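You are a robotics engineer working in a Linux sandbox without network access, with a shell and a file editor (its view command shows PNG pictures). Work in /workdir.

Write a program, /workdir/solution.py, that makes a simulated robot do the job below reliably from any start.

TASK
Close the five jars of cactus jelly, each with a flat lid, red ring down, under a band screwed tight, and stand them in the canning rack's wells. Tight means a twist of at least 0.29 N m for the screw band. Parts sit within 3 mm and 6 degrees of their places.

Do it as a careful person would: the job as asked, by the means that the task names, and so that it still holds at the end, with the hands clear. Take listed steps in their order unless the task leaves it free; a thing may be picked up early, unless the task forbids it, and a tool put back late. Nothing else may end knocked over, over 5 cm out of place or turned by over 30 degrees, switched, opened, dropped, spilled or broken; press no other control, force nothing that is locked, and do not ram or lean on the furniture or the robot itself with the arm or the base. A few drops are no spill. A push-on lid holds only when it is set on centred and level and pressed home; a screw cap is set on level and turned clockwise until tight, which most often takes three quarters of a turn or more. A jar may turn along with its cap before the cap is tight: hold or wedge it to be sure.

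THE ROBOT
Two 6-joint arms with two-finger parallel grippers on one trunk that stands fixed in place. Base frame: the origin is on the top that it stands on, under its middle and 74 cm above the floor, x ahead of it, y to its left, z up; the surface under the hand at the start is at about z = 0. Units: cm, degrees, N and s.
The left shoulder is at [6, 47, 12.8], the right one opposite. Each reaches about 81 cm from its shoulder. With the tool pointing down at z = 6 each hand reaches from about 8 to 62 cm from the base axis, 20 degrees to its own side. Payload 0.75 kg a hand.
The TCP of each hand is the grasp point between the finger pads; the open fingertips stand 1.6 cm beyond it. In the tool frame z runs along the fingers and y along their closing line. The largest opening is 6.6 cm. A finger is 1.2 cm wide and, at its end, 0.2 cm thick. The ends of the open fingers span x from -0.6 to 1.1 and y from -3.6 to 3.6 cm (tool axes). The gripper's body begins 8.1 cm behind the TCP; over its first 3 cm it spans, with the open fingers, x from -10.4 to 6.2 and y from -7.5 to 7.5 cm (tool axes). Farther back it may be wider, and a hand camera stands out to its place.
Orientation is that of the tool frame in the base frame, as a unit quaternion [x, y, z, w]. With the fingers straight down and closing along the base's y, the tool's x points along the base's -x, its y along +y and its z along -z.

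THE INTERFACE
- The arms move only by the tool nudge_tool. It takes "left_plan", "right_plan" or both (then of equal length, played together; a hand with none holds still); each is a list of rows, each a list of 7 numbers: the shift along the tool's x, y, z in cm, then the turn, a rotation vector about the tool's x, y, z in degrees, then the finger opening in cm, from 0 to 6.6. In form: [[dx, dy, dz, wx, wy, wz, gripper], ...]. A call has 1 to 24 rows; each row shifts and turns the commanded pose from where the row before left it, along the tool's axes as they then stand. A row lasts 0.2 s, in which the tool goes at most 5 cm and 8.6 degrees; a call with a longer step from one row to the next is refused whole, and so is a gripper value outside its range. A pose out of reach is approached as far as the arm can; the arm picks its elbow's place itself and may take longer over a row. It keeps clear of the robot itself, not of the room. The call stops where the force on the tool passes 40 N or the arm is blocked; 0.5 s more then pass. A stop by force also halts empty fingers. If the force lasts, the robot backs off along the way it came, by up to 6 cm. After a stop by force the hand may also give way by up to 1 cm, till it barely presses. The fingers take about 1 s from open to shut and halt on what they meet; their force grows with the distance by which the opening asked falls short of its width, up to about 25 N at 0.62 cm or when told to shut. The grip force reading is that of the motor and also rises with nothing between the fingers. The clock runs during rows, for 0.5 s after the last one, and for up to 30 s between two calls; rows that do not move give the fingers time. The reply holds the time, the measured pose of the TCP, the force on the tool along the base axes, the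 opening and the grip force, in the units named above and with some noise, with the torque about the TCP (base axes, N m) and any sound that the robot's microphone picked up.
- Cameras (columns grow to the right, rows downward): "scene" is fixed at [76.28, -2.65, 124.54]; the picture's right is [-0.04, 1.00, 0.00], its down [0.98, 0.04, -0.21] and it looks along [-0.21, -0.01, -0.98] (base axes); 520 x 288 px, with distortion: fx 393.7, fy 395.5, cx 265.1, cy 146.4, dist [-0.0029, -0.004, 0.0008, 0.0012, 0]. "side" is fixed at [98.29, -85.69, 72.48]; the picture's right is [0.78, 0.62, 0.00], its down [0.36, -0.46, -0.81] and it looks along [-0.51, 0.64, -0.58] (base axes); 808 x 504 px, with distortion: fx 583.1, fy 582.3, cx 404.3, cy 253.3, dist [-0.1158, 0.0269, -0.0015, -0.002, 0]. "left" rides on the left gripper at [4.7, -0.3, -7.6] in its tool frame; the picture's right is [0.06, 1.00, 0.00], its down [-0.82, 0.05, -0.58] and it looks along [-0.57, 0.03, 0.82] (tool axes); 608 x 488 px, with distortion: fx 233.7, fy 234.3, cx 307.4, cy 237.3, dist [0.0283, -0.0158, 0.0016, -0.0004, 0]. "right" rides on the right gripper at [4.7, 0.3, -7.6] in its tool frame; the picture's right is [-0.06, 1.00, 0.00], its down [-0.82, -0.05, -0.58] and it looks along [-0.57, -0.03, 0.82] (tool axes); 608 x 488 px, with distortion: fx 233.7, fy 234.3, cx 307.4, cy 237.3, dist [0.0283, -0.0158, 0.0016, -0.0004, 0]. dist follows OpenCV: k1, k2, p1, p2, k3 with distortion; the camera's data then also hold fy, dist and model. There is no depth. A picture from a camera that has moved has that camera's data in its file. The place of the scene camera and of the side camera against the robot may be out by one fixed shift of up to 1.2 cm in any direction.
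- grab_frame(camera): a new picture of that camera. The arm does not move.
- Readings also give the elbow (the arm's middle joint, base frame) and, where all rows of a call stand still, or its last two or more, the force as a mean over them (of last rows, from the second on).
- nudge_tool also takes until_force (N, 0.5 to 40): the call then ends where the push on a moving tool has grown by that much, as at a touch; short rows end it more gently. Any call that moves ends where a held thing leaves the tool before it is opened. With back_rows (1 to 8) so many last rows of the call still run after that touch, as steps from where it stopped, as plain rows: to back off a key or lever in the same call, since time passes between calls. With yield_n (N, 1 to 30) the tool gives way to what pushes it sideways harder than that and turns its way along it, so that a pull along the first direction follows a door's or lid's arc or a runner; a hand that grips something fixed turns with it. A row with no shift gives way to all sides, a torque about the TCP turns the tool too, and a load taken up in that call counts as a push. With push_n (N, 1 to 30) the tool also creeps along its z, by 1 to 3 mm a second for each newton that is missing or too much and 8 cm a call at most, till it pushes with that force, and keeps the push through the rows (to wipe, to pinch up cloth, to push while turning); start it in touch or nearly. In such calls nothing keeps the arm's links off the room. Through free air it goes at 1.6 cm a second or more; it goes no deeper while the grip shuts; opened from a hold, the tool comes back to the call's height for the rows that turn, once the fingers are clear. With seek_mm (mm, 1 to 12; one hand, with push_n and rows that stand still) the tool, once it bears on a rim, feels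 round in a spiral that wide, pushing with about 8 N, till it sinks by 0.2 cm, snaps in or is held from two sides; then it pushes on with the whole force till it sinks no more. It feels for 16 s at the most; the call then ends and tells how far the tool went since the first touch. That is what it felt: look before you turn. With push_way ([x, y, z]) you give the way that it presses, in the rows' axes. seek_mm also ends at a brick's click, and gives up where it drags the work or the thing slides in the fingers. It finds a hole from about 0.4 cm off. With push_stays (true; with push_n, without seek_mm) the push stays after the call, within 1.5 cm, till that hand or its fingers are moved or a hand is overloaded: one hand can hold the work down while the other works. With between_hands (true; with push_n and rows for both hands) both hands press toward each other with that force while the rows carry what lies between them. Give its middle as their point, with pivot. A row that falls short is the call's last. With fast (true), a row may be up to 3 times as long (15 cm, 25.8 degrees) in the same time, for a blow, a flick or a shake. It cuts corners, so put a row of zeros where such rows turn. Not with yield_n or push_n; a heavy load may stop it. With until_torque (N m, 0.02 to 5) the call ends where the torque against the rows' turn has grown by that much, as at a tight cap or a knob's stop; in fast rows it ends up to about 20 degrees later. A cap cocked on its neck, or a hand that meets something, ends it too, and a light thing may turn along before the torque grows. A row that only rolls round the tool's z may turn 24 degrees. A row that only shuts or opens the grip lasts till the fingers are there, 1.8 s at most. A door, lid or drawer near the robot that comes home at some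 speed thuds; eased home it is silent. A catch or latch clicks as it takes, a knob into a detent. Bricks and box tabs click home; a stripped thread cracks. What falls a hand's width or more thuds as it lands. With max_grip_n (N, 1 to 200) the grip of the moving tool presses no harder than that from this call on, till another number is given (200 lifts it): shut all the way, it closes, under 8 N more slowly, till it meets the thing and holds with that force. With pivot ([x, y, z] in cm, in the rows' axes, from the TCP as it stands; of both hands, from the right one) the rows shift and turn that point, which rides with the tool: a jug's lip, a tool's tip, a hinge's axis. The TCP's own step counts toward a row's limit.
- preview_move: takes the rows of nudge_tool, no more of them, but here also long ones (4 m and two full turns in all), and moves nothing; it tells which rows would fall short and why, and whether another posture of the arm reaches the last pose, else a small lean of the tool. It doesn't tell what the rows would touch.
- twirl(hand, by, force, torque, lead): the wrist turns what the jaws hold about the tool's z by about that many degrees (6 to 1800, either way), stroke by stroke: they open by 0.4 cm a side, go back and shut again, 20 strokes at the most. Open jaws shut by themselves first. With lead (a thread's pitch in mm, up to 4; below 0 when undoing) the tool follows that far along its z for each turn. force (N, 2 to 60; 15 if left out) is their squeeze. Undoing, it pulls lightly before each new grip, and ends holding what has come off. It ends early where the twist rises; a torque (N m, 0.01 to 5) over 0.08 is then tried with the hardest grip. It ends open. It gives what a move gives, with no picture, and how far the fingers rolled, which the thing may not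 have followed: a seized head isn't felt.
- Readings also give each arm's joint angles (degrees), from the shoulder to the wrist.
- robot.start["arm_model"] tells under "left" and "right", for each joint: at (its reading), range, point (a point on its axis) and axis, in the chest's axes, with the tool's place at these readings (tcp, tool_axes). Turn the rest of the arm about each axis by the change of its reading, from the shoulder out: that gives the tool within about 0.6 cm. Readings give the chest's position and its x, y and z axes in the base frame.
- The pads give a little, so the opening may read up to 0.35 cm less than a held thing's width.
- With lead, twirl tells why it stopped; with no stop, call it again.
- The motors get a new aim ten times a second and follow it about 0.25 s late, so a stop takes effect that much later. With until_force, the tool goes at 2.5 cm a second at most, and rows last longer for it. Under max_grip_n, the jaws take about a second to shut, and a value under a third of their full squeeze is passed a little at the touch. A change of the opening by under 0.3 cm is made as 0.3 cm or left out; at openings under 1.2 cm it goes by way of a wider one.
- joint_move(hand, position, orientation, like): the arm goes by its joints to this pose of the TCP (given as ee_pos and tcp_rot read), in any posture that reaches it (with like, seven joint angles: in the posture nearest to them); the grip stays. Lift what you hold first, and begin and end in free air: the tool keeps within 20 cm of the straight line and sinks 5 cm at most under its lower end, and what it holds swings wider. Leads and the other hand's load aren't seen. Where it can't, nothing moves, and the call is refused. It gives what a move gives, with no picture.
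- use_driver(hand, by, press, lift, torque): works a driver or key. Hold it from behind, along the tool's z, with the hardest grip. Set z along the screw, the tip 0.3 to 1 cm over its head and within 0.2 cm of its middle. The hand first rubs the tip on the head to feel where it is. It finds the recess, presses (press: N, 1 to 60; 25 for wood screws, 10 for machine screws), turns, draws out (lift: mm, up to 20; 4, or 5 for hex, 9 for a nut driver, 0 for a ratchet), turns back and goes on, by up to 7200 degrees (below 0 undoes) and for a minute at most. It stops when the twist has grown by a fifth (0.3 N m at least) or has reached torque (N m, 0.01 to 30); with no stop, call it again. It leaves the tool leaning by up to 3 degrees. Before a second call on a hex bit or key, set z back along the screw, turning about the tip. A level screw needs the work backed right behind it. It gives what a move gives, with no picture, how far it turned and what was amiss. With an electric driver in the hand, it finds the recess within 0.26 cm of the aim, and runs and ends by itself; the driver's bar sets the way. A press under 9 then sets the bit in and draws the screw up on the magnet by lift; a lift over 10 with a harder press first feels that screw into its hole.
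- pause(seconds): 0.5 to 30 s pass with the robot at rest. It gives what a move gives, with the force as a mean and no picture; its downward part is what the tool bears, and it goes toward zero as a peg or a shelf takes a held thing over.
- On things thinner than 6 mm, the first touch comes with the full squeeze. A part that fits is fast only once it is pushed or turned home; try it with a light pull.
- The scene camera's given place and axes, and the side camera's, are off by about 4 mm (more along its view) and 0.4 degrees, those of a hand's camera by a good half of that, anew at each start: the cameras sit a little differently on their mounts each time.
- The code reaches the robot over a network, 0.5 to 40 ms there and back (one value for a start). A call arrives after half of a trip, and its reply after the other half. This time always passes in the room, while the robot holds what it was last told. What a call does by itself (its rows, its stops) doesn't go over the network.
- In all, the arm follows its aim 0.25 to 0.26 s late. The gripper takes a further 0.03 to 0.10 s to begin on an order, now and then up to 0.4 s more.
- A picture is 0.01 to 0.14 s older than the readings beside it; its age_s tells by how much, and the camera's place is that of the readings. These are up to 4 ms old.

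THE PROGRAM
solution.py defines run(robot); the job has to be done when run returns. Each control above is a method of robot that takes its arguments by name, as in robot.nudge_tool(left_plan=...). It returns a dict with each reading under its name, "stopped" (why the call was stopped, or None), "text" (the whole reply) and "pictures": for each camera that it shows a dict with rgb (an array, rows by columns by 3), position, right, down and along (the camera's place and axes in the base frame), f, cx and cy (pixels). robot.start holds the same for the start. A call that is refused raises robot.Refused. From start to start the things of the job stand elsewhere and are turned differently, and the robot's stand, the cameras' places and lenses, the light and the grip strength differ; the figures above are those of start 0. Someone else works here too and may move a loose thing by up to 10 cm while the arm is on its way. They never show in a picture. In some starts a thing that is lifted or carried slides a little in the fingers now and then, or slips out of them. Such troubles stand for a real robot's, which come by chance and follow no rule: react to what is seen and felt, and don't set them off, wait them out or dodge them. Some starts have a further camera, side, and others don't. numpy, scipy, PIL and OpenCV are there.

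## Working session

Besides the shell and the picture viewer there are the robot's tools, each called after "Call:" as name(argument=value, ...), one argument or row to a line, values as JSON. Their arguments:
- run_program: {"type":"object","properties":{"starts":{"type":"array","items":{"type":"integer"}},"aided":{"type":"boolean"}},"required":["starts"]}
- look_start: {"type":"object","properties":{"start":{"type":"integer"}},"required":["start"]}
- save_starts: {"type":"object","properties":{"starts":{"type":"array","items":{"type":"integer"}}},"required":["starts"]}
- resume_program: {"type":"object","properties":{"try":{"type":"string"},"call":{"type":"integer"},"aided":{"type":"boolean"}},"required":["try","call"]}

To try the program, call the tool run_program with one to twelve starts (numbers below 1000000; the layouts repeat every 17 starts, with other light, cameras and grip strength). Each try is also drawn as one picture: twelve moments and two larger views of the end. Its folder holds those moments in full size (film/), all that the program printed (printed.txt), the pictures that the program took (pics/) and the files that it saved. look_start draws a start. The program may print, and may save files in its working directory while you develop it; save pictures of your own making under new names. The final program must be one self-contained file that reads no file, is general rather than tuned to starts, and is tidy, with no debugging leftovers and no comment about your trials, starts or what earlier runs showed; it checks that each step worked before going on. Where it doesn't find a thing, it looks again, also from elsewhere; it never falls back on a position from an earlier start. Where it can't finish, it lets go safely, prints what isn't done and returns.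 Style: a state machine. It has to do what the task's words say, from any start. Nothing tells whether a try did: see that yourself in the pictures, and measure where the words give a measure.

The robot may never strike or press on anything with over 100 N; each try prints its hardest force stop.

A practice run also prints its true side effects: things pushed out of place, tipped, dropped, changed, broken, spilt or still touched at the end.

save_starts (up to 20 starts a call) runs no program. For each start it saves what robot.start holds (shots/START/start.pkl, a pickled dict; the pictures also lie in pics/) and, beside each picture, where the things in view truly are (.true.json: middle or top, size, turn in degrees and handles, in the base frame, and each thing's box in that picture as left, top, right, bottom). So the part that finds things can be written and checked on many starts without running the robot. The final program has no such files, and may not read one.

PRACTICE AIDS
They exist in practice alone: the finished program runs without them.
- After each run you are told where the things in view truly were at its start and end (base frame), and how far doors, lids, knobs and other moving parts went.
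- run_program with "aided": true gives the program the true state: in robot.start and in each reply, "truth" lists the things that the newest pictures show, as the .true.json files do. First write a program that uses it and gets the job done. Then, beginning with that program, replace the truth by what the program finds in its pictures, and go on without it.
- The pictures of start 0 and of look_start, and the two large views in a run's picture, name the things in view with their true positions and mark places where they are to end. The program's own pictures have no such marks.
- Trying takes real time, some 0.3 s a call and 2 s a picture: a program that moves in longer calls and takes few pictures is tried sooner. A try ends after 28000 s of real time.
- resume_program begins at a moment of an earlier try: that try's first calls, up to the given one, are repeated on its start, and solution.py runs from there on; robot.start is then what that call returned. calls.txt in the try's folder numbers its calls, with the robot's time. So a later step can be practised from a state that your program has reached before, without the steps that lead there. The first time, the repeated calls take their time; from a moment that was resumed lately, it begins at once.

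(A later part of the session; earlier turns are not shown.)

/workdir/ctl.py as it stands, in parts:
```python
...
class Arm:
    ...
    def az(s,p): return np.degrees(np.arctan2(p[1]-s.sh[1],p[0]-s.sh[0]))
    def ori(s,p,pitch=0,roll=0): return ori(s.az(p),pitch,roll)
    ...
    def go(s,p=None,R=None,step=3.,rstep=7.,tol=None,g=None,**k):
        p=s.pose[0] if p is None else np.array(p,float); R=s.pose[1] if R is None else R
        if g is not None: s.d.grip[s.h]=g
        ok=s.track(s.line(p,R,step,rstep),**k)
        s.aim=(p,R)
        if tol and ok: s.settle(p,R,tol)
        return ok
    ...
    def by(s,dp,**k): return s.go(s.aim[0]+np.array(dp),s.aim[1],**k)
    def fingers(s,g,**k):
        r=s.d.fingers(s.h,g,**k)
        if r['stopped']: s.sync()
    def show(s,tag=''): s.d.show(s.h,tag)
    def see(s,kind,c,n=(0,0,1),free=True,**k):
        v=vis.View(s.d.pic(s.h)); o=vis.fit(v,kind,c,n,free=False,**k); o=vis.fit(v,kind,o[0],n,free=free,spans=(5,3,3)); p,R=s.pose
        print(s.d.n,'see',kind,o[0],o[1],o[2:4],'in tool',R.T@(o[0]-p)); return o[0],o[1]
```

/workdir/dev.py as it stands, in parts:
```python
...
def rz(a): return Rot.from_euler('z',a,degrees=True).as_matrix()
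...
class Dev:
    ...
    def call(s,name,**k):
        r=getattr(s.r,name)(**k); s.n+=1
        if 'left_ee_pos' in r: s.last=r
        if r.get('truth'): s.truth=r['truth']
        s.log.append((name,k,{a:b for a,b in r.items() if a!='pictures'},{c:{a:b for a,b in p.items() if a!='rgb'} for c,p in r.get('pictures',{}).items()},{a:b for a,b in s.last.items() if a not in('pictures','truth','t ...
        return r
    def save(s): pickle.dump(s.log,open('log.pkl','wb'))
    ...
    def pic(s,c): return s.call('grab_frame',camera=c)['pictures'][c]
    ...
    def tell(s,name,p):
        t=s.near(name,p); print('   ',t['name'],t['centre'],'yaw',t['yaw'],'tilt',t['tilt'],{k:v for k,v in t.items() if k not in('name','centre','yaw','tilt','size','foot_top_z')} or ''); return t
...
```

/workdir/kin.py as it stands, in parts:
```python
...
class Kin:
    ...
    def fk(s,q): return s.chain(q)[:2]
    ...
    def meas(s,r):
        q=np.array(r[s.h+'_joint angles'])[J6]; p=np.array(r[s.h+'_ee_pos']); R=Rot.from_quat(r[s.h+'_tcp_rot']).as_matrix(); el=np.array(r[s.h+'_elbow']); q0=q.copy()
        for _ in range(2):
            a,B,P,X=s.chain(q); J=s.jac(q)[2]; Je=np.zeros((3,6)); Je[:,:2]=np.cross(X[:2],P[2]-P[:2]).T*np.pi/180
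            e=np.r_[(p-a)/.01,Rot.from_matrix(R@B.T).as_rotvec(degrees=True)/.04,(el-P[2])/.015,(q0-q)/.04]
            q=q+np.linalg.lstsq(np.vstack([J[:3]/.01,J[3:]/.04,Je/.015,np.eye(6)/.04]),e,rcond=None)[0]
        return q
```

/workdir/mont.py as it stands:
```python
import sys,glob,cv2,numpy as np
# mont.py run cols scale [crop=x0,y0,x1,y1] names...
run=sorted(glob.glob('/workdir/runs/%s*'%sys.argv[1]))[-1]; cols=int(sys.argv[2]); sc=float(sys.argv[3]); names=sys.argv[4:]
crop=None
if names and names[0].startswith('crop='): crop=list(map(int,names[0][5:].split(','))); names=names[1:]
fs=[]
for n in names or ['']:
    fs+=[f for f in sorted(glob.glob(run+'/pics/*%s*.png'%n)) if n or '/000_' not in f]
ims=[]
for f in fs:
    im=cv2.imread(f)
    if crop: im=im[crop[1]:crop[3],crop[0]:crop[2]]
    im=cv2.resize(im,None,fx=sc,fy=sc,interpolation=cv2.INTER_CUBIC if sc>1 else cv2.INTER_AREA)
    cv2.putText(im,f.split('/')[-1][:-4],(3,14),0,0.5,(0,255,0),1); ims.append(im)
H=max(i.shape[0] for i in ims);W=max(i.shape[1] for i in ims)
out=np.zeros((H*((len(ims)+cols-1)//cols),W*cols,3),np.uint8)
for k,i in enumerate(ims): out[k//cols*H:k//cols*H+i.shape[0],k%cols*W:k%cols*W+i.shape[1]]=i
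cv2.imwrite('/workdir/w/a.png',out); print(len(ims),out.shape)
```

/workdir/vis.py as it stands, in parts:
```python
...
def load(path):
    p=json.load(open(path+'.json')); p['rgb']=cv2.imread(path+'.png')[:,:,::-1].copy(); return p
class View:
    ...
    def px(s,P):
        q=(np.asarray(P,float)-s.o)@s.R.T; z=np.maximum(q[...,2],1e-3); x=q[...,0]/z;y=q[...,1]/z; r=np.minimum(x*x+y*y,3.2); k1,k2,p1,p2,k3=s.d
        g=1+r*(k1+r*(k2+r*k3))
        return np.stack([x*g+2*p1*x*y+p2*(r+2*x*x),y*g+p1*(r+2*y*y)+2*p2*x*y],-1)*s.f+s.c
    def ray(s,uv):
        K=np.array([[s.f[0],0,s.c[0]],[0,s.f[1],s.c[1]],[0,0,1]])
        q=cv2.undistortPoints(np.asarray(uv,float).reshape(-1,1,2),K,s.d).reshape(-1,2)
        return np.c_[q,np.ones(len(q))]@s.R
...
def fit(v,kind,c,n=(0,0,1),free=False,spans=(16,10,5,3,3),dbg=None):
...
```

Call:
run_program(
  starts=[1,8,12],
)

```text
start 1: the program ran to its end; ended at 130 s after 146 calls; force stops 0; side effects: none; picture: runs/006_start1/film.png
truly, at the start (base frame, cm): canning rack middle [51.0, -10.0, 1.9], turned 90.0 degrees; jelly jar middle [47.8, -53.2, 5.8], turned 123.0 degrees; flat lid middle [63.2, 10.9, 2.4], turned 89.0 degrees; jelly jar middle [63.3, -47.1, 5.8], turned 151.0 degrees; flat lid middle [63.4, 21.3, 2.4], turned 89.0 degrees; jelly jar middle [51.7, -39.6, 5.8], turned 93.0 degrees; flat lid middle [63.6, 31.7, 2.4], turned 89.0 degrees; jelly jar middle [37.9, -53.9, 5.8], turned -5.0 degrees; flat lid middle [63.8, 42.1, 2.4], turned 89.0 degrees; jelly jar middle [36.1, -38.5, 5.8], turned 103.0 degrees; flat lid middle [52.3, 16.4, 2.4], turned 89.0 degrees; screw band middle [39.3, 8.8, 1.8], turned 162.0 degrees; screw band middle [36.3, 21.0, 1.8], turned -144.0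 degrees; screw band middle [41.6, 32.2, 1.8], turned 89.0 degrees; screw band middle [42.0, 47.5, 1.7], turned -160.0 degrees; screw band middle [52.7, 37.2, 1.8], turned 89.0 degrees
truly, at the end (base frame, cm): canning rack middle [51.0, -10.0, 1.9], turned 90.0 degrees; jelly jar middle [47.8, -53.2, 5.8], turned 123.0 degrees; flat lid middle [63.2, 10.9, 2.4], turned 89.0 degrees; jelly jar middle [63.3, -47.1, 5.8], turned 151.0 degrees; flat lid middle [63.4, 21.3, 2.4], turned 89.0 degrees; jelly jar middle [51.7, -39.6, 5.8], turned 93.0 degrees; flat lid middle [63.6, 31.7, 2.4], turned 89.0 degrees; jelly jar middle [37.9, -53.9, 5.8], turned -5.0 degrees; flat lid middle [63.8, 42.1, 2.4], turned 89.0 degrees; jelly jar middle [36.1, -38.5, 5.8], turned 103.0 degrees; flat lid middle [52.3, 16.4, 2.4], turned 89.0 degrees; screw band middle [39.3, 8.8, 1.8], turned 162.0 degrees; screw band middle [36.3, 21.0, 1.8], turned -144.0 degrees; screw band middle [41.6, 32.2, 1.8], turned 89.0 degrees; screw band middle [42.0, 47.5, 1.7], turned -160.0 degrees; screw band middle [52.7, 37.2, 1.8], turned 89.0 degrees
[0.19 0.16 0.11 0.15 0.1  0.13]
[0.24 0.08 0.09 0.05]
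[0.11 0.09 0.06 0.08 0.04]
[0.13 0.15 0.16 0.06]
[0.18 0.13 0.11 0.07 0.08 0.16]
[0.14 0.15 0.16 0.09 0.06 0.08]
[0.33 0.15 0.15 0.16 0.05]
[0.34 0.26 0.21 0.08 0.05]
[0.37 0.29 0.14 0.08 0.1  0.03]
[0.53 0.12 0.03]
[0.61 0.12 0.06]
[0.51 0.14 0.04]
[0.21 0.31 0.19 0.12 0.16 0.08]
[0.21 0.11 0.08 0.08 0.06]
[0.24 0.22 0.15 0.06]
[0.34 0.03]
[0.18 0.11 0.08 0.03]
[0.2  0.1  0.11 0.01]
[0.16 0.08 0.08 0.12 0.12 0.12]
[0.19 0.1  0.08 0.07 0.06]
[0.21 0.23 0.05]
[0.45 0.23 0.25 0.26 0.25 0.16]
[0.24 0.16 0.08 0.12 0.08 0.12]
[0.35 0.09 0.14 0.07 0.08 0.18]
[0.3  0.08 0.08 0.04]

start 8: the program ran to its end; ended at 132 s after 142 calls; force stops 0; side effects: none; picture: runs/006_start8/film.png
truly, at the start (base frame, cm): canning rack middle [54.5, -9.8, 1.9], turned 87.0 degrees; jelly jar middle [55.3, -52.2, 5.8], turned -106.0 degrees; flat lid middle [63.9, 11.5, 2.4], turned 90.0 degrees; jelly jar middle [57.1, -29.0, 5.8], turned 12.0 degrees; flat lid middle [63.8, 21.9, 2.4], turned 90.0 degrees; jelly jar middle [68.3, -33.8, 5.8], turned -177.0 degrees; flat lid middle [63.8, 32.3, 2.4], turned 90.0 degrees; jelly jar middle [42.1, -50.7, 5.8], turned 152.0 degrees; flat lid middle [63.7, 42.7, 2.4], turned 90.0 degrees; jelly jar middle [42.7, -33.0, 5.8], turned 167.0 degrees; flat lid middle [52.8, 16.7, 2.4], turned 90.0 degrees; screw band middle [41.9, 11.4, 1.8], turned 90.0 degrees; screw band middle [41.8, 21.8, 1.8], turned 90.0 degrees; screw band middle [41.8, 32.2, 1.8], turned 90.0 degrees; screw band middle [39.1, 44.2, 1.8], turned -120.0 degrees; screw band middle [52.7, 37.5, 1.8], turned 90.0 degrees
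truly, at the end (base frame, cm): canning rack middle [54.5, -9.8, 1.9], turned 87.0 degrees; jelly jar middle [55.3, -52.2, 5.8], turned -106.0 degrees; flat lid middle [63.9, 11.5, 2.4], turned 90.0 degrees; jelly jar middle [57.1, -29.0, 5.8], turned 12.0 degrees; flat lid middle [63.8, 21.9, 2.4], turned 90.0 degrees; jelly jar middle [68.3, -33.8, 5.8], turned -177.0 degrees; flat lid middle [63.8, 32.3, 2.4], turned 90.0 degrees; jelly jar middle [42.1, -50.7, 5.8], turned 152.0 degrees; flat lid middle [63.7, 42.7, 2.4], turned 90.0 degrees; jelly jar middle [42.7, -33.0, 5.8], turned 167.0 degrees; flat lid middle [52.8, 16.7, 2.4], turned 90.0 degrees; screw band middle [41.9, 11.4, 1.8], turned 90.0 degrees; screw band middle [41.8, 21.8, 1.8], turned 90.0 degrees; screw band middle [41.8, 32.2, 1.8], turned 90.0 degrees; screw band middle [39.1, 44.2, 1.8], turned -120.0 degrees; screw band middle [52.7, 37.5, 1.8], turned 90.0 degrees
[0.34 0.1  0.08 0.04]
[0.15 0.13 0.08 0.03]
[0.06]
[0.07 0.07 0.07 0.07 0.06 0.05]
[0.13 0.18 0.09 0.12 0.08 0.06]
[0.05]
[0.18 0.23 0.14 0.12 0.1  0.04]
[0.17 0.15 0.09 0.04]
[0.39 0.12 0.08 0.08 0.07 0.07]
[0.29 0.16 0.13 0.17 0.15 0.15]
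[0.59 0.05]
[0.45 0.24 0.23 0.14 0.09 0.21]
[0.3  0.1  0.09 0.06]
[0.23 0.26 0.11 0.12 0.32 0.42]
[0.42 0.25 0.16 0.23 0.1  0.06]
[0.14 0.26 0.08 0.1  0.07 0.05]
[0.21 0.19 0.05]
[0.21 0.13 0.05]
[0.19 0.1  0.08 0.12 0.07 0.06]
[0.18 0.13 0.02]
[0.21 0.22 0.08 0.21 0.06]
[0.31 0.09 0.12 0.03]
[0.13 0.07 0.11 0.08 0.08 0.09]
[0.14 0.22 0.13 0.2  0.06 0.03]
[0.21 0.14 0.02]

start 12: the program ran to its end; ended at 131 s after 144 calls; force stops 0; side effects: none; picture: runs/006_start12/film.png
truly, at the start (base frame, cm): canning rack middle [50.8, -9.2, 1.9], turned 88.0 degrees; jelly jar middle [41.2, -51.4, 5.8], turned 49.0 degrees; flat lid middle [64.3, 10.4, 2.4], turned 89.0 degrees; jelly jar middle [54.8, -30.5, 5.8], turned 55.0 degrees; flat lid middle [64.5, 20.8, 2.4], turned 89.0 degrees; jelly jar middle [55.0, -47.6, 5.8], turned -89.0 degrees; flat lid middle [64.7, 31.2, 2.4], turned 89.0 degrees; jelly jar middle [43.8, -41.7, 5.8], turned -179.0 degrees; flat lid middle [64.9, 41.6, 2.4], turned 89.0 degrees; jelly jar middle [65.5, -44.2, 5.8], turned 79.0 degrees; flat lid middle [53.4, 15.8, 2.4], turned 89.0 degrees; screw band middle [42.3, 10.8, 1.8], turned 89.0 degrees; screw band middle [53.0, 27.1, 1.8], turned 83.0 degrees; screw band middle [37.6, 23.2, 1.8], turned -167.0 degrees; screw band middle [41.3, 36.7, 1.8], turned 45.0 degrees; screw band middle [53.8, 36.6, 1.8], turned 89.0 degrees
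truly, at the end (base frame, cm): canning rack middle [50.8, -9.2, 1.9], turned 88.0 degrees; jelly jar middle [41.2, -51.4, 5.8], turned 49.0 degrees; flat lid middle [64.3, 10.4, 2.4], turned 89.0 degrees; jelly jar middle [54.8, -30.5, 5.8], turned 55.0 degrees; flat lid middle [64.5, 20.8, 2.4], turned 89.0 degrees; jelly jar middle [55.0, -47.6, 5.8], turned -89.0 degrees; flat lid middle [64.7, 31.2, 2.4], turned 89.0 degrees; jelly jar middle [43.8, -41.7, 5.8], turned -179.0 degrees; flat lid middle [64.9, 41.6, 2.4], turned 89.0 degrees; jelly jar middle [65.5, -44.2, 5.8], turned 79.0 degrees; flat lid middle [53.4, 15.8, 2.4], turned 89.0 degrees; screw band middle [42.3, 10.8, 1.8], turned 89.0 degrees; screw band middle [53.0, 27.1, 1.8], turned 83.0 degrees; screw band middle [37.6, 23.2, 1.8], turned -167.0 degrees; screw band middle [41.3, 36.7, 1.8], turned 45.0 degrees; screw band middle [53.8, 36.6, 1.8], turned 89.0 degrees
[0.24 0.11 0.06 0.08 0.07 0.08]
[0.07 0.1  0.03]
[0.15 0.01]
[0.24 0.12 0.03]
[0.16 0.27 0.08 0.08 0.07 0.04]
[0.1  0.07 0.09 0.03]
[0.14 0.19 0.34 0.08 0.11 0.07]
[0.1  0.15 0.14 0.11 0.13 0.07]
[0.33 0.19 0.14 0.1  0.05]
[0.1  0.11 0.03]
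[0.36 0.22 0.09 0.07 0.03]
[0.39 0.19 0.18 0.09 0.17 0.15]
[0.16 0.14 0.06 0.12 0.09 0.1 ]
[0.13 0.04]
[0.09 0.1  0.02]
[0.29 0.11 0.08 0.08 0.05]
[0.18 0.13 0.07 0.1  0.17 0.02]
[0.14 0.1  0.14 0.04]
[0.17 0.05]
[0.13 0.12 0.1  0.07 0.18 0.14]
[0.28 0.13 0.11 0.09 0.08 0.08]
[0.31 0.19 0.13 0.13 0.16 0.19]
[0.24 0.11 0.15 0.04]
[0.36 0.17 0.09 0.09 0.1  0.1 ]
[0.13 0.15 0.09 0.02]
```

```bash
cd /workdir; cat > an2.py <<'EOF'
import pickle,sys,glob,json
from kin import *
import vis
from vis import *
np.set_printoptions(precision=2,suppress=True,linewidth=170,formatter={'float':lambda x:'%6.2f'%x})
def truth(i):
    T={}
    for f in glob.glob(f'/workdir/shots/{i%17}/pics/*.true.json'):
        for t in json.load(open(f))['things']: T[(t['name'],tuple(t['centre']))]=t
    return list(T.values())
if __name__=='__main__':
  ALL={}
  for s in (1,8,12):
    run='runs/006_start%d'%s; L=pickle.load(open(run+'/log.pkl','rb')); st=pickle.load(open(f'shots/{s}/start.pkl','rb'))
    T=truth(s); out=[]
    for i,(n,k,r,pi,l) in enumerate(L):
        if n!='grab_frame' or k['camera']=='scene': continue
        h=k['camera']; v=View(load(run+'/pics/%03d_%s'%(i+1,h))); K=Kin(st,h); q=K.meas(l); p,R=K.fk(q); A=[];B=[];N=[]
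        for t in T:
            kind={'flat lid':'lid','screw band':'band','jelly jar':'jar'}.get(t['name'])
            if not kind or t['tilt']: continue
            c=np.array([*t['centre'][:2],{'lid':2.6,'band':2.65,'jar':10.6}[kind]]); u=v.px(c)
            if not(30<u[0]<578 and 20<u[1]<460) or np.linalg.norm(c-v.o)>40: continue
            try:
                o=fit(v,kind,c,spans=(14,8,5,3),free=False); o=fit(v,kind,o[0],spans=(4,3,2),free=True)
            except Exception as e: continue
            if o[2]>55 and o[4]<.35: A.append(c);B.append(o[0]);N.append(o[1])
        out.append((h,q,p,R,v.o,v.R,np.array(A),np.array(B),np.array(N)))
        if len(A)<2: continue
        A=np.array(A);B=np.array(B);N=np.array(N); D=(B-v.o)/np.linalg.norm(B-v.o,axis=1)[:,None]
        def res(x):
            Q=Rot.from_rotvec(x[3:],degrees=True); e=Q.inv().apply(A-p-x[:3])+p-B; al=np.sum(e*D,1)
            return np.r_[(e-al[:,None]*D).ravel()/.05,al/.25,(Q.apply(N)[:,:2]).ravel()/.03]
        f=least_squares(res,np.zeros(6),loss='soft_l1'); x=f.x
        if s!=12: print(s,h[0],len(A),'q',np.round(q).astype(int),'dp',x[:3],'dw',x[3:],'tool',R.T@x[:3],R.T@x[3:],'%.1f'%np.sqrt(np.mean(f.fun**2)))
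    ALL[s]=out
  pickle.dump(ALL,open('w/cal.pkl','wb'))
EOF
python3 an2.py
```

```text
Traceback (most recent call last):
  File "/workdir/an2.py", line 18, in <module>
    h=k['camera']; v=View(load(run+'/pics/%03d_%s'%(i+1,h))); K=Kin(st,h); q=K.meas(l); p,R=K.fk(q); A=[];B=[];N=[]
                          ~~~~^^^^^^^^^^^^^^^^^^^^^^^^^^^^^
  File "/workdir/vis.py", line 5, in load
    p=json.load(open(path+'.json')); p['rgb']=cv2.imread(path+'.png')[:,:,::-1].copy(); return p
                ~~~~^^^^^^^^^^^^^^
FileNotFoundError: [Errno 2] No such file or directory: 'runs/006_start1/pics/009_left.json'
```

```bash
cd /workdir; python3 - <<'EOF'
s=open('an2.py').read()
s=s.replace("T=truth(s); out=[]","T=truth(s); out=[]; F=[f[:-4] for f in sorted(glob.glob(run+'/pics/*.png')) if '/000_' not in f and 'scene' not in f]")
s=s.replace("load(run+'/pics/%03d_%s'%(i+1,h))","load(F.pop(0))")
open('an2.py','w').write(s)
EOF
python3 an2.py
```

```text
1 l 5 q [26 15 79  0 86  0] dp [ -0.31  -0.25   0.03] dw [  2.36  -3.91  -1.50] tool [  0.17  -0.36  -0.03] [ -3.83  -2.49   1.50] 1.8
1 l 2 q [  26   15   79    0   86 -140] dp [  0.52  -0.71   0.23] dw [  2.47  -2.29  -2.23] tool [  0.33   0.81  -0.24] [  1.85   2.83   2.21] 1.7
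1 l 5 q [26 15 79  0 86 70] dp [  0.01  -0.60   0.60] dw [  1.95  -1.76  -1.33] tool [  0.41  -0.44  -0.60] [ -0.18  -2.63   1.31] 2.3
1 l 3 q [ 26  15  80   0  86 140] dp [  0.07  -1.07   0.16] dw [  3.22  -1.90  -1.68] tool [  1.01   0.37  -0.16] [  3.06  -2.15   1.68] 1.8
1 l 5 q [26 15 79  0 86  0] dp [ -0.25  -0.17   0.02] dw [  2.11  -3.68  -1.58] tool [  0.15  -0.26  -0.02] [ -3.51  -2.40   1.56] 1.8
1 l 4 q [26 18 91  0 72  0] dp [  0.01   0.00   0.06] dw [  1.36  -2.83  -2.54] tool [ -0.01   0.01  -0.06] [ -2.47  -1.95   2.53] 1.2
1 l 2 q [ 26   3 111   0  40   0] dp [  0.03   0.09   0.89] dw [  0.72  -0.20  -3.19] tool [ -0.37   0.09  -0.80] [  0.70   0.14   3.19] 2.6
1 l 4 q [  9  -1 117   0  64   0] dp [ -0.24   0.41   1.31] dw [  2.42  -0.12  -2.82] tool [  0.30   0.37  -1.31] [ -2.40   0.26   2.82] 4.6
1 l 2 q [44 18 81  0 81  0] dp [  0.48  -0.13   0.36] dw [ -0.23  -0.75  -1.37] tool [ -0.44   0.24  -0.36] [ -0.36  -0.70   1.37] 1.9
1 l 2 q [24 21 76  1 83  0] dp [ -0.14  -0.21   0.39] dw [  2.73  -2.96  -1.78] tool [  0.04  -0.26  -0.39] [ -3.71  -1.55   1.80] 0.7
1 r 3 q [ 9 13 74  1 93  0] dp [ -0.11  -0.29   0.61] dw [ -0.49   1.66   1.67] tool [  0.16  -0.26  -0.61] [  0.21   1.74  -1.65] 1.3
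1 r 3 q [10 13 75 -1 92 70] dp [  0.08   0.05   0.56] dw [ -1.41   0.89   1.40] tool [  0.00   0.09  -0.56] [  1.46  -0.79  -1.41] 1.1
1 r 3 q [ 10  13  74   0  93 -70] dp [ -0.11  -0.49   0.46] dw [ -1.03   1.45   1.38] tool [  0.50   0.02  -0.45] [ -1.22   1.29  -1.38] 1.0
1 r 3 q [10 13 75  0 92  0] dp [ -0.13  -0.30   0.63] dw [ -0.47   1.65   1.66] tool [  0.18  -0.28  -0.63] [  0.19   1.69  -1.67] 1.2
1 r 2 q [ 9  0 94  0 66  0] dp [ -0.41  -0.23   0.31] dw [ -1.20   0.69   1.75] tool [  0.31  -0.16  -0.44] [  0.40   0.88  -2.01] 0.7
8 l 6 q [26 15 79  0 86  0] dp [  0.52   0.13   0.16] dw [ -2.79   0.89   0.90] tool [ -0.41   0.35  -0.16] [  2.90  -0.43  -0.90] 3.1
8 l 5 q [ 26  15  79   0  86 -70] dp [  0.36   0.21   0.02] dw [ -3.67   0.14   0.28] tool [  0.24   0.33  -0.02] [ -0.24  -3.67  -0.27] 1.4
8 l 4 q [  26   15   79    0   86 -140] dp [  0.31  -0.76  -0.03] dw [ -0.96   1.11   0.23] tool [  0.12   0.81   0.03] [ -0.66  -1.32  -0.23] 1.3
8 l 6 q [26 15 79  0 86 70] dp [  0.05   0.12   0.25] dw [ -2.35   0.46   0.49] tool [ -0.12   0.05  -0.25] [  1.37   1.96  -0.49] 3.4
8 l 4 q [ 26  15  80   0  86 140] dp [ -0.29  -0.33   0.05] dw [ -1.24  -0.18   0.24] tool [  0.18   0.40  -0.05] [ -0.34   1.21  -0.24] 2.9
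8 l 6 q [26 15 79  0 86  0] dp [  0.54   0.13   0.17] dw [ -2.71   0.95   0.98] tool [ -0.44   0.35  -0.17] [  2.85  -0.31  -0.98] 3.0
8 l 4 q [26 18 91  0 72  0] dp [  0.21   0.11  -0.19] dw [ -2.35  -0.43   1.20] tool [ -0.14   0.19   0.19] [  1.92  -1.41  -1.20] 0.7
8 l 3 q [ 26   3 112   0  40   0] dp [  0.68   0.76   0.25] dw [ -2.43   0.39   0.37] tool [ -0.36   0.98  -0.10] [  1.97  -0.71  -1.35] 1.0
8 l 3 q [25 24 89 -1 38  0] dp [  0.44   0.66   0.22] dw [ -2.79   0.27   0.04] tool [ -0.22   0.78  -0.13] [  2.28  -0.92  -1.35] 2.1
8 l 4 q [  9  -1 117   0  64   0] dp [  0.19   0.11   0.75] dw [ -2.23   0.69   1.82] tool [ -0.16   0.14  -0.75] [  2.32   0.32  -1.81] 4.4
8 l 2 q [44 20 87  0 73  0] dp [  0.50   0.11   0.07] dw [ -2.80   3.38   1.23] tool [ -0.28   0.43  -0.08] [  4.37   0.48  -1.20] 0.7
8 l 5 q [24 21 76  0 83  0] dp [  0.17   0.16  -0.14] dw [ -2.46  -0.49   0.86] tool [ -0.08   0.22   0.14] [  2.03  -1.46  -0.87] 1.1
8 r 2 q [ 9 13 74  0 93  0] dp [ -0.18  -0.05   0.33] dw [ -4.43  -2.41   3.18] tool [  0.19  -0.02  -0.33] [  4.77  -1.64  -3.18] 0.7
8 r 3 q [ 9 13 74  0 93 70] dp [ -0.09   0.27   0.32] dw [ -5.35  -2.35   3.22] tool [  0.29   0.05  -0.32] [  0.58  -5.82  -3.21] 0.7
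8 r 2 q [ 9 13 74  0 93  0] dp [ -0.18  -0.04   0.33] dw [ -4.42  -2.43   3.16] tool [  0.18  -0.01  -0.33] [  4.77  -1.64  -3.16] 0.7
8 r 2 q [ 10  -8 111  -1  42   0] dp [ -0.67   0.64   0.25] dw [ -5.47  -2.86   3.80] tool [  0.30   0.74  -0.53] [  2.63  -1.95  -6.46] 0.3
numpy/_core/fromnumeric.py:3860: RuntimeWarning: Mean of empty slice.
  return _methods._mean(a, axis=axis, dtype=dtype,
numpy/_core/_methods.py:144: RuntimeWarning: invalid value encountered in scalar divide
  ret = ret.dtype.type(ret / rcount)
```

```bash
cd /workdir; python3 -c "
from vis import *
from kin import *
import pickle
np.set_printoptions(precision=2,suppress=True)
st=pickle.load(open('shots/0/start.pkl','rb'))
for h,uv in (('left',[(226.5,183.5),(229.5,205),(390.5,194),(384.5,214.5)]),('right',[(227.5,194),(233,215),(392.5,185),(388.5,206)])):
    v=View(st['pictures'][h]); p,R=Kin(st,h).fk(Kin(st,h).meas(st)); o=R.T@(v.o-p); r=v.ray(uv)@R
    print(h,o,'\n',o+r*((1.6-o[2])/r[:,2])[:,None])
"
cat > solution.py <<'EOF'
import sys; sys.path.insert(0,'/workdir')
from ctl import *
def level(n): 
    w=np.cross([0,0,1],n); return Rot.from_rotvec(w).as_matrix()
def run(robot):
    d=Dev(robot); L=Arm(d,'left'); A=Arm(d,'right')
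    c=np.array([60.8,-47.2,10.6]); u=np.array([1,0,0.])
    A.go([45,-40,25],A.ori([45,-40])); A.go(c+[-3,0,6],A.ori(c,15))
    c,n=A.see('jar',c); U=level(n); O=U@A.ori(c,55)
    tip=np.array([0,0,1.6])
    A.go(c-n*3.5-U@u*5-O@tip+[0,0,5],O); A.go(c-n*3.5-U@u*3-O@tip,O,tol=.1); d.pic('right')
    for k in (1.5,1,.5,0,-.5):
        A.go(c-n*3.5-U@u*k-O@tip,O,step=.5); A.show(k); d.pic('right'); d.tell('jar',c[:2])
    A.fingers(0); A.show('shut'); d.pic('right'); d.tell('jar',c[:2])
    A.by([0,0,3],step=1); A.show('up'); d.pic('right'); d.tell('jar',c[:2])
    d.call('pause',seconds=10); A.show('wait'); d.pic('right'); d.tell('jar',c[:2]); d.pic('side')
    A.by([0,0,-2.5],step=1); A.fingers(6.6); A.by([-4,0,0]); d.pic('right'); d.tell('jar',c[:2])
    for c,t in (([48.2,22.3,2.6],0),([59.3,27.4,2.6],30)):
        c=np.array(c); u=rz(L.az(c))[:,0]; L.go(c+[0,0,9],L.ori(c,t),g=6.6); L.go(c+[0,0,4]-u*2,L.ori(c,t))
        c,n=L.see('lid',c); U=level(n); O=U@L.ori(c,t); u=U@u; tip=np.array([-.3,0,1.3 if t==0 else 1.5])
        L.go(c-n*.2-u*3-O@tip,O,tol=.1); 
        for k in (1.2,.6):
            L.go(c-n*.2-u*k-O@tip,O,step=.5,tol=.1); L.see('lid',c,n); d.tell('lid',c[:2])
        L.fingers(0); L.show('shut'); L.see('lid',c,n); d.tell('lid',c[:2])
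        L.by([0,0,2],step=1); d.call('pause',seconds=5); L.show('up'); L.see('lid',c+[0,0,2],n); d.tell('lid',c[:2])
        L.by([0,0,-1.9],step=1); L.fingers(6.6); L.by([0,0,5])
    d.save()
EOF
```

```text
left [ 4.81 -0.19 -7.6 ] 
 [[ 0.87 -3.28  1.6 ]
 [-0.11 -3.29  1.6 ]
 [ 0.82  3.6   1.6 ]
 [-0.17  3.59  1.6 ]]
right [ 4.79  0.16 -7.55] 
 [[ 0.81 -3.44  1.6 ]
 [-0.2  -3.46  1.6 ]
 [ 0.8   3.45  1.6 ]
 [-0.16  3.42  1.6 ]]
```

Call:
run_program(
  starts=[0],
  aided=true,
)

```text
start 0: the program ran to its end; ended at 83 s after 73 calls; force stops 0; side effects: cj jar0 broken; picture: runs/007_start0/film.png
truly, at the start (base frame, cm): canning rack middle [45.5, -4.0, 1.9], turned 92.0 degrees; jelly jar middle [60.8, -47.2, 5.8], turned -63.0 degrees; flat lid middle [59.2, 17.0, 2.4], turned 89.0 degrees; jelly jar middle [55.9, -27.6, 5.8], turned 163.0 degrees; flat lid middle [59.3, 27.4, 2.4], turned 89.0 degrees; jelly jar middle [45.8, -31.3, 5.8], turned 0.0 degrees; flat lid middle [59.4, 37.8, 2.4], turned 89.0 degrees; jelly jar middle [32.1, -56.2, 3.4], turned 2.0 degrees; flat lid middle [59.5, 48.2, 2.4], turned 89.0 degrees; jelly jar middle [35.0, -34.8, 5.8], turned -8.0 degrees; flat lid middle [48.2, 22.3, 2.4], turned 89.0 degrees; screw band middle [37.2, 17.2, 1.8], turned 89.0 degrees; screw band middle [35.6, 28.2, 1.8], turned -80.0 degrees; screw band middle [37.4, 38.0, 1.8], turned 89.0 degrees; screw band middle [32.9, 51.1, 1.5], turned 91.0 degrees; screw band middle [48.4, 44.2, 1.8], turned 45.0 degrees
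truly, at the end (base frame, cm): canning rack middle [45.5, -4.0, 1.9], turned 92.0 degrees; jelly jar middle [1283.5, -1390.0, -6070.7], turned -59.0 degrees; flat lid middle [59.2, 17.0, 2.4], turned 89.0 degrees; jelly jar middle [55.9, -27.6, 5.8], turned 163.0 degrees; flat lid middle [63.9, 26.0, 1.4], turned 1.0 degrees; jelly jar middle [45.8, -31.3, 5.8], turned 0.0 degrees; flat lid middle [59.4, 37.8, 2.4], turned 89.0 degrees; jelly jar middle [32.1, -56.2, 3.4], turned 2.0 degrees; flat lid middle [59.5, 48.2, 2.4], turned 89.0 degrees; jelly jar middle [35.0, -34.8, 5.8], turned -8.0 degrees; flat lid middle [48.5, 22.2, 2.4], turned 85.0 degrees; screw band middle [37.2, 17.2, 1.8], turned 89.0 degrees; screw band middle [35.6, 28.2, 1.8], turned -80.0 degrees; screw band middle [37.4, 38.0, 1.8], turned 89.0 degrees; screw band middle [32.9, 51.1, 1.5], turned 91.0 degrees; screw band middle [48.5, 44.2, 1.8], turned 45.0 degrees
11   7.1 ] z [ 0.79  0.01 -0.61] F [-9.1, -2.1, 1.6] T [0.01, -0.11, -0.07] w 6.6 0.0 
    jelly jar [62.2, -46.4, 6.0] yaw -45.0 tilt 4 
17 shut r p [ 59.52 -46.97   7.14] z [ 0.79  0.01 -0.62] F [-8.7, -3.7, 1.6] T [0.06, -0.14, -0.05] w 6.06 24.6 
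    jelly jar [62.3, -46.1, 6.0] yaw -45.0 tilt 4 
  ! stopped in row 3 (right hand): the held thing left the tool; the commanded pose is now the measured one []
19 up r p [ 60.19 -46.21   9.13] z [ 0.83  0.03 -0.56] F [-1.7, -0.3, 0.0] T [-0.05, -0.03, -0.02] w 0.0 13.4 [('heard', 'crash')]
    jelly jar [55.9, -27.6, 5.8] yaw 163.0 tilt 0 
21 wait r p [ 60.21 -46.22   9.13] z [ 0.83  0.03 -0.56] F [-1.2, -0.7, -0.4] T [0.0, -0.03, -0.01] w 0.0 14.1 
    jelly jar [55.9, -27.6, 5.8] yaw 163.0 tilt 0 
    jelly jar [55.9, -27.6, 5.8] yaw 163.0 tilt 0 
30 see lid [48.11 22.53  2.44] [ 0.04 -0.06  1.  ] (56, 90) in tool [-1.67  0.07  4.02]
43 see lid [48.12 22.48  2.67] [ 0.04 -0.06  1.  ] (50, 83) in tool [-1.58 -0.04  0.81]
    flat lid [48.2, 22.3, 2.4] yaw 89.0 tilt 0 
45 see lid [48.27 22.5   2.32] [-0.09 -0.06  0.99] (50, 81) in tool [-1.09  0.08  1.13]
    flat lid [48.2, 22.3, 2.4] yaw 89.0 tilt 0 
46 shut l p [47.38 22.9   3.58] z [-0.04  0.06 -1.  ] F [-8.3, 3.3, 0.3] T [-0.05, -0.07, 0.06] w 6.18 24.5 
47 see lid [48.5  22.48  2.33] [-0.08 -0.05  1.  ] (48, 78) in tool [-1.26  0.17  1.18]
    flat lid [48.4, 22.3, 2.4] yaw 85.0 tilt 0 
49 up l p [47.43 22.88  5.7 ] z [-0.03  0.06 -1.  ] F [2.2, -1.8, -3.8] T [-0.09, -0.04, -0.04] w 6.18 24.6 
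50 see lid [48.65 22.34  4.4 ] [-0.08 -0.07  0.99] (45, 79) in tool [-1.4   0.12  1.22]
    flat lid [48.5, 22.2, 4.5] yaw 85.0 tilt 0 
56 see lid [59.06 27.57  2.63] [-0.01 -0.01  1.  ] (73, 80) in tool [0.96 0.24 4.54]
62 see lid [59.11 27.58  2.77] [-0.01 -0.    1.  ] (74, 83) in tool [-1.52 -0.06  1.89]
    flat lid [59.3, 27.4, 2.4] yaw 89.0 tilt 0 
65 see lid [59.12 27.58  2.79] [-0.01 -0.    1.  ] (67, 79) in tool [-1.06  0.01  1.49]
    flat lid [59.3, 27.4, 2.4] yaw 89.0 tilt 0 
66 shut l p [57.6  27.96  4.08] z [ 0.48 -0.17 -0.86] F [-2.0, 0.8, 2.7] T [0.06, 0.14, -0.06] w 0.0 19.4 
67 see lid [60.38 27.37  1.81] [-0.15  0.12  0.98] (27, 51) in tool [-1.25  0.37  3.39]
    flat lid [63.9, 26.0, 1.4] yaw 1.0 tilt 16 
69 up l p [57.69 28.11  5.56] z [ 0.48 -0.17 -0.86] F [0.6, -1.3, -3.9] T [0.0, -0.06, 0.03] w 0.0 19.6 
70 see lid [60.72 26.02  3.96] [-0.14 -0.03  0.99] (17, 32) in tool [-2.25 -0.94  3.19]
    flat lid [63.9, 26.0, 1.4] yaw 1.0 tilt 16
```

```bash
cd /workdir; head -24 runs/007*/printed.txt;  python3 mont.py 007 6 1 crop=160,20,460,320 right left
```

```text
3 see jar [ 60.76 -47.04  10.43] [ 0.01 -0.03  1.  ] (90, 90) in tool [-1.52 -0.21  6.37]
  ! None ["row 7 (row 7: the arm can't take that pose from this posture; short by 0.3 cm and 2.0 degrees)"]
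  ! None ["row 2 (row 2: the arm can't take that pose from this posture; short by 1.7 cm and 1.0 degrees)"]
  ! None ["row 3 (row 3: the arm can't take that pose from this posture; short by 0.3 cm and 0.0 degrees)"]
7 1.5 r p [ 55.01 -46.89  10.95] z [ 0.78  0.02 -0.63] F [-6.9, 0.2, 1.5] T [0.06, 0.08, 0.06] w 6.6 0.1 
    jelly jar [60.8, -47.2, 5.8] yaw -63.0 tilt 0 
9 1 r p [ 58.76 -48.27   8.  ] z [ 0.82 -0.01 -0.57] F [-7.1, -2.1, 3.3] T [-0.13, 0.12, -0.1] w 6.6 0.0 
    jelly jar [61.3, -47.4, 5.8] yaw -52.0 tilt 0 
11 0.5 r p [ 58.33 -47.34   6.93] z [ 0.78  0.04 -0.62] F [-8.2, -2.6, 2.0] T [-0.13, 0.05, -0.12] w 6.6 0.0 
    jelly jar [61.6, -46.7, 5.8] yaw -54.0 tilt 0 
13 0 r p [ 59.12 -47.01   7.17] z [ 0.79  0.02 -0.61] F [-7.6, -3.2, 1.5] T [0.06, -0.09, -0.03] w 6.6 0.1 
    jelly jar [62.1, -46.3, 6.0] yaw -48.0 tilt 4 
15 -0.5 r p [ 59.47 -47.11   7.1 ] z [ 0.79  0.01 -0.61] F [-9.1, -2.1, 1.6] T [0.01, -0.11, -0.07] w 6.6 0.0 
    jelly jar [62.2, -46.4, 6.0] yaw -45.0 tilt 4 
17 shut r p [ 59.52 -46.97   7.14] z [ 0.79  0.01 -0.62] F [-8.7, -3.7, 1.6] T [0.06, -0.14, -0.05] w 6.06 24.6 
    jelly jar [62.3, -46.1, 6.0] yaw -45.0 tilt 4 
  ! stopped in row 3 (right hand): the held thing left the tool; the commanded pose is now the measured one []
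19 up r p [ 60.19 -46.21   9.13] z [ 0.83  0.03 -0.56] F [-1.7, -0.3, 0.0] T [-0.05, -0.03, -0.02] w 0.0 13.4 [('heard', 'crash')]
    jelly jar [55.9, -27.6, 5.8] yaw 163.0 tilt 0 
21 wait r p [ 60.21 -46.22   9.13] z [ 0.83  0.03 -0.56] F [-1.2, -0.7, -0.4] T [0.0, -0.03, -0.01] w 0.0 14.1 
    jelly jar [55.9, -27.6, 5.8] yaw 163.0 tilt 0 
    jelly jar [55.9, -27.6, 5.8] yaw 163.0 tilt 0 
30 see lid [48.11 22.53  2.44] [ 0.04 -0.06  1.  ] (56, 90) in tool [-1.67  0.07  4.02]
43 see lid [48.12 22.48  2.67] [ 0.04 -0.06  1.  ] (50, 83) in tool [-1.58 -0.04  0.81]
23 (1200, 1800, 3)
```

View /workdir/w/a.png

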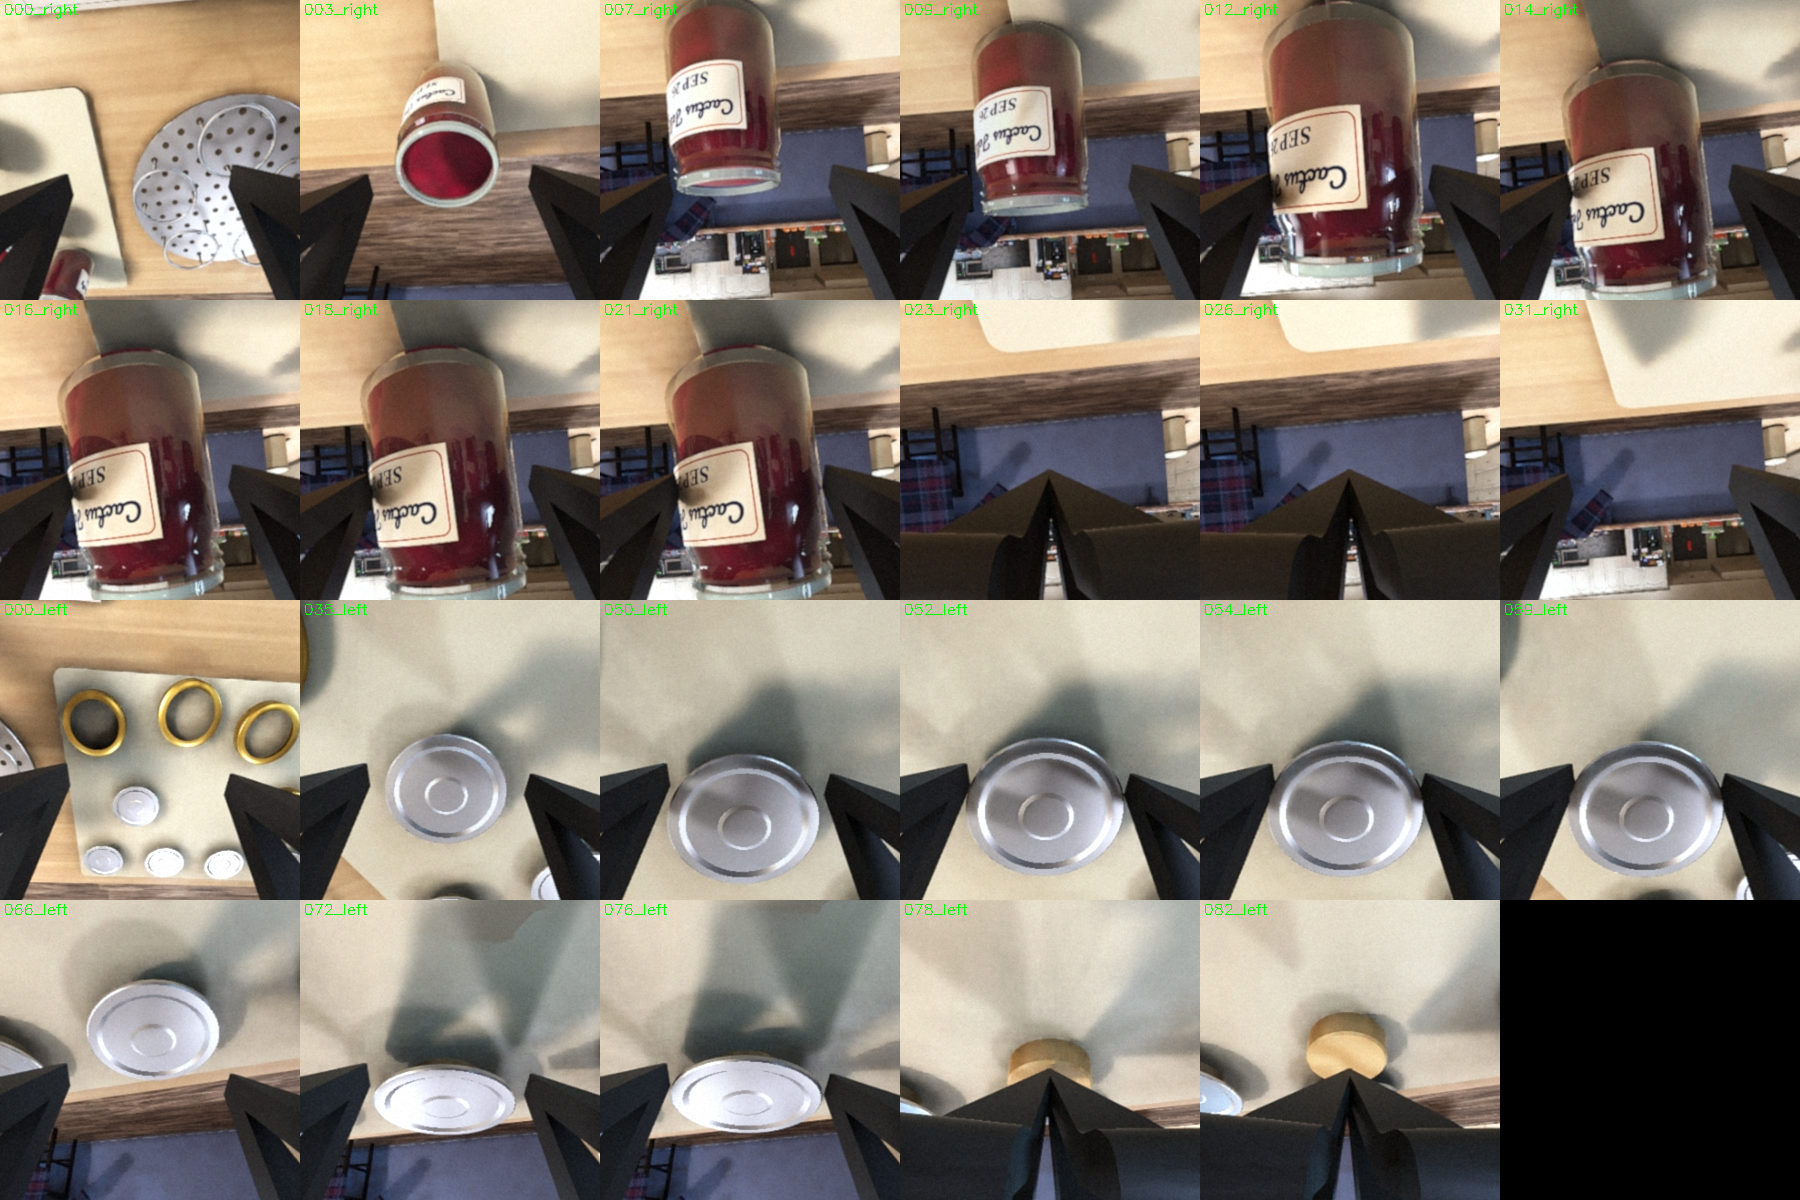

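```bash
cd /workdir; python3 -c "
import cv2,numpy as np
def c(f,x,y,w,h,s): return cv2.resize(cv2.imread('runs/'+f+'.png')[y:y+h,x:x+w],None,fx=s,fy=s,interpolation=cv2.INTER_CUBIC)
a=[c('007_start0/pics/076_left',210,150,200,110,4),c('003_start0/pics/010_left',80,0,200,110,4),c('003_start0/pics/019_left',60,40,200,110,4),c('003_start0/pics/019_left',240,150,133,73,6.015),c('007_start0/pics/012_right',210,200,200,110,4),c('007_start0/pics/007_right',190,130,200,110,4)]
a=[cv2.resize(i,(800,440)) for i in a]
cv2.imwrite('w/a.png',np.vstack([np.hstack(a[i:i+2]) for i in (0,2,4)]))
"
```

```text
(no output)
```

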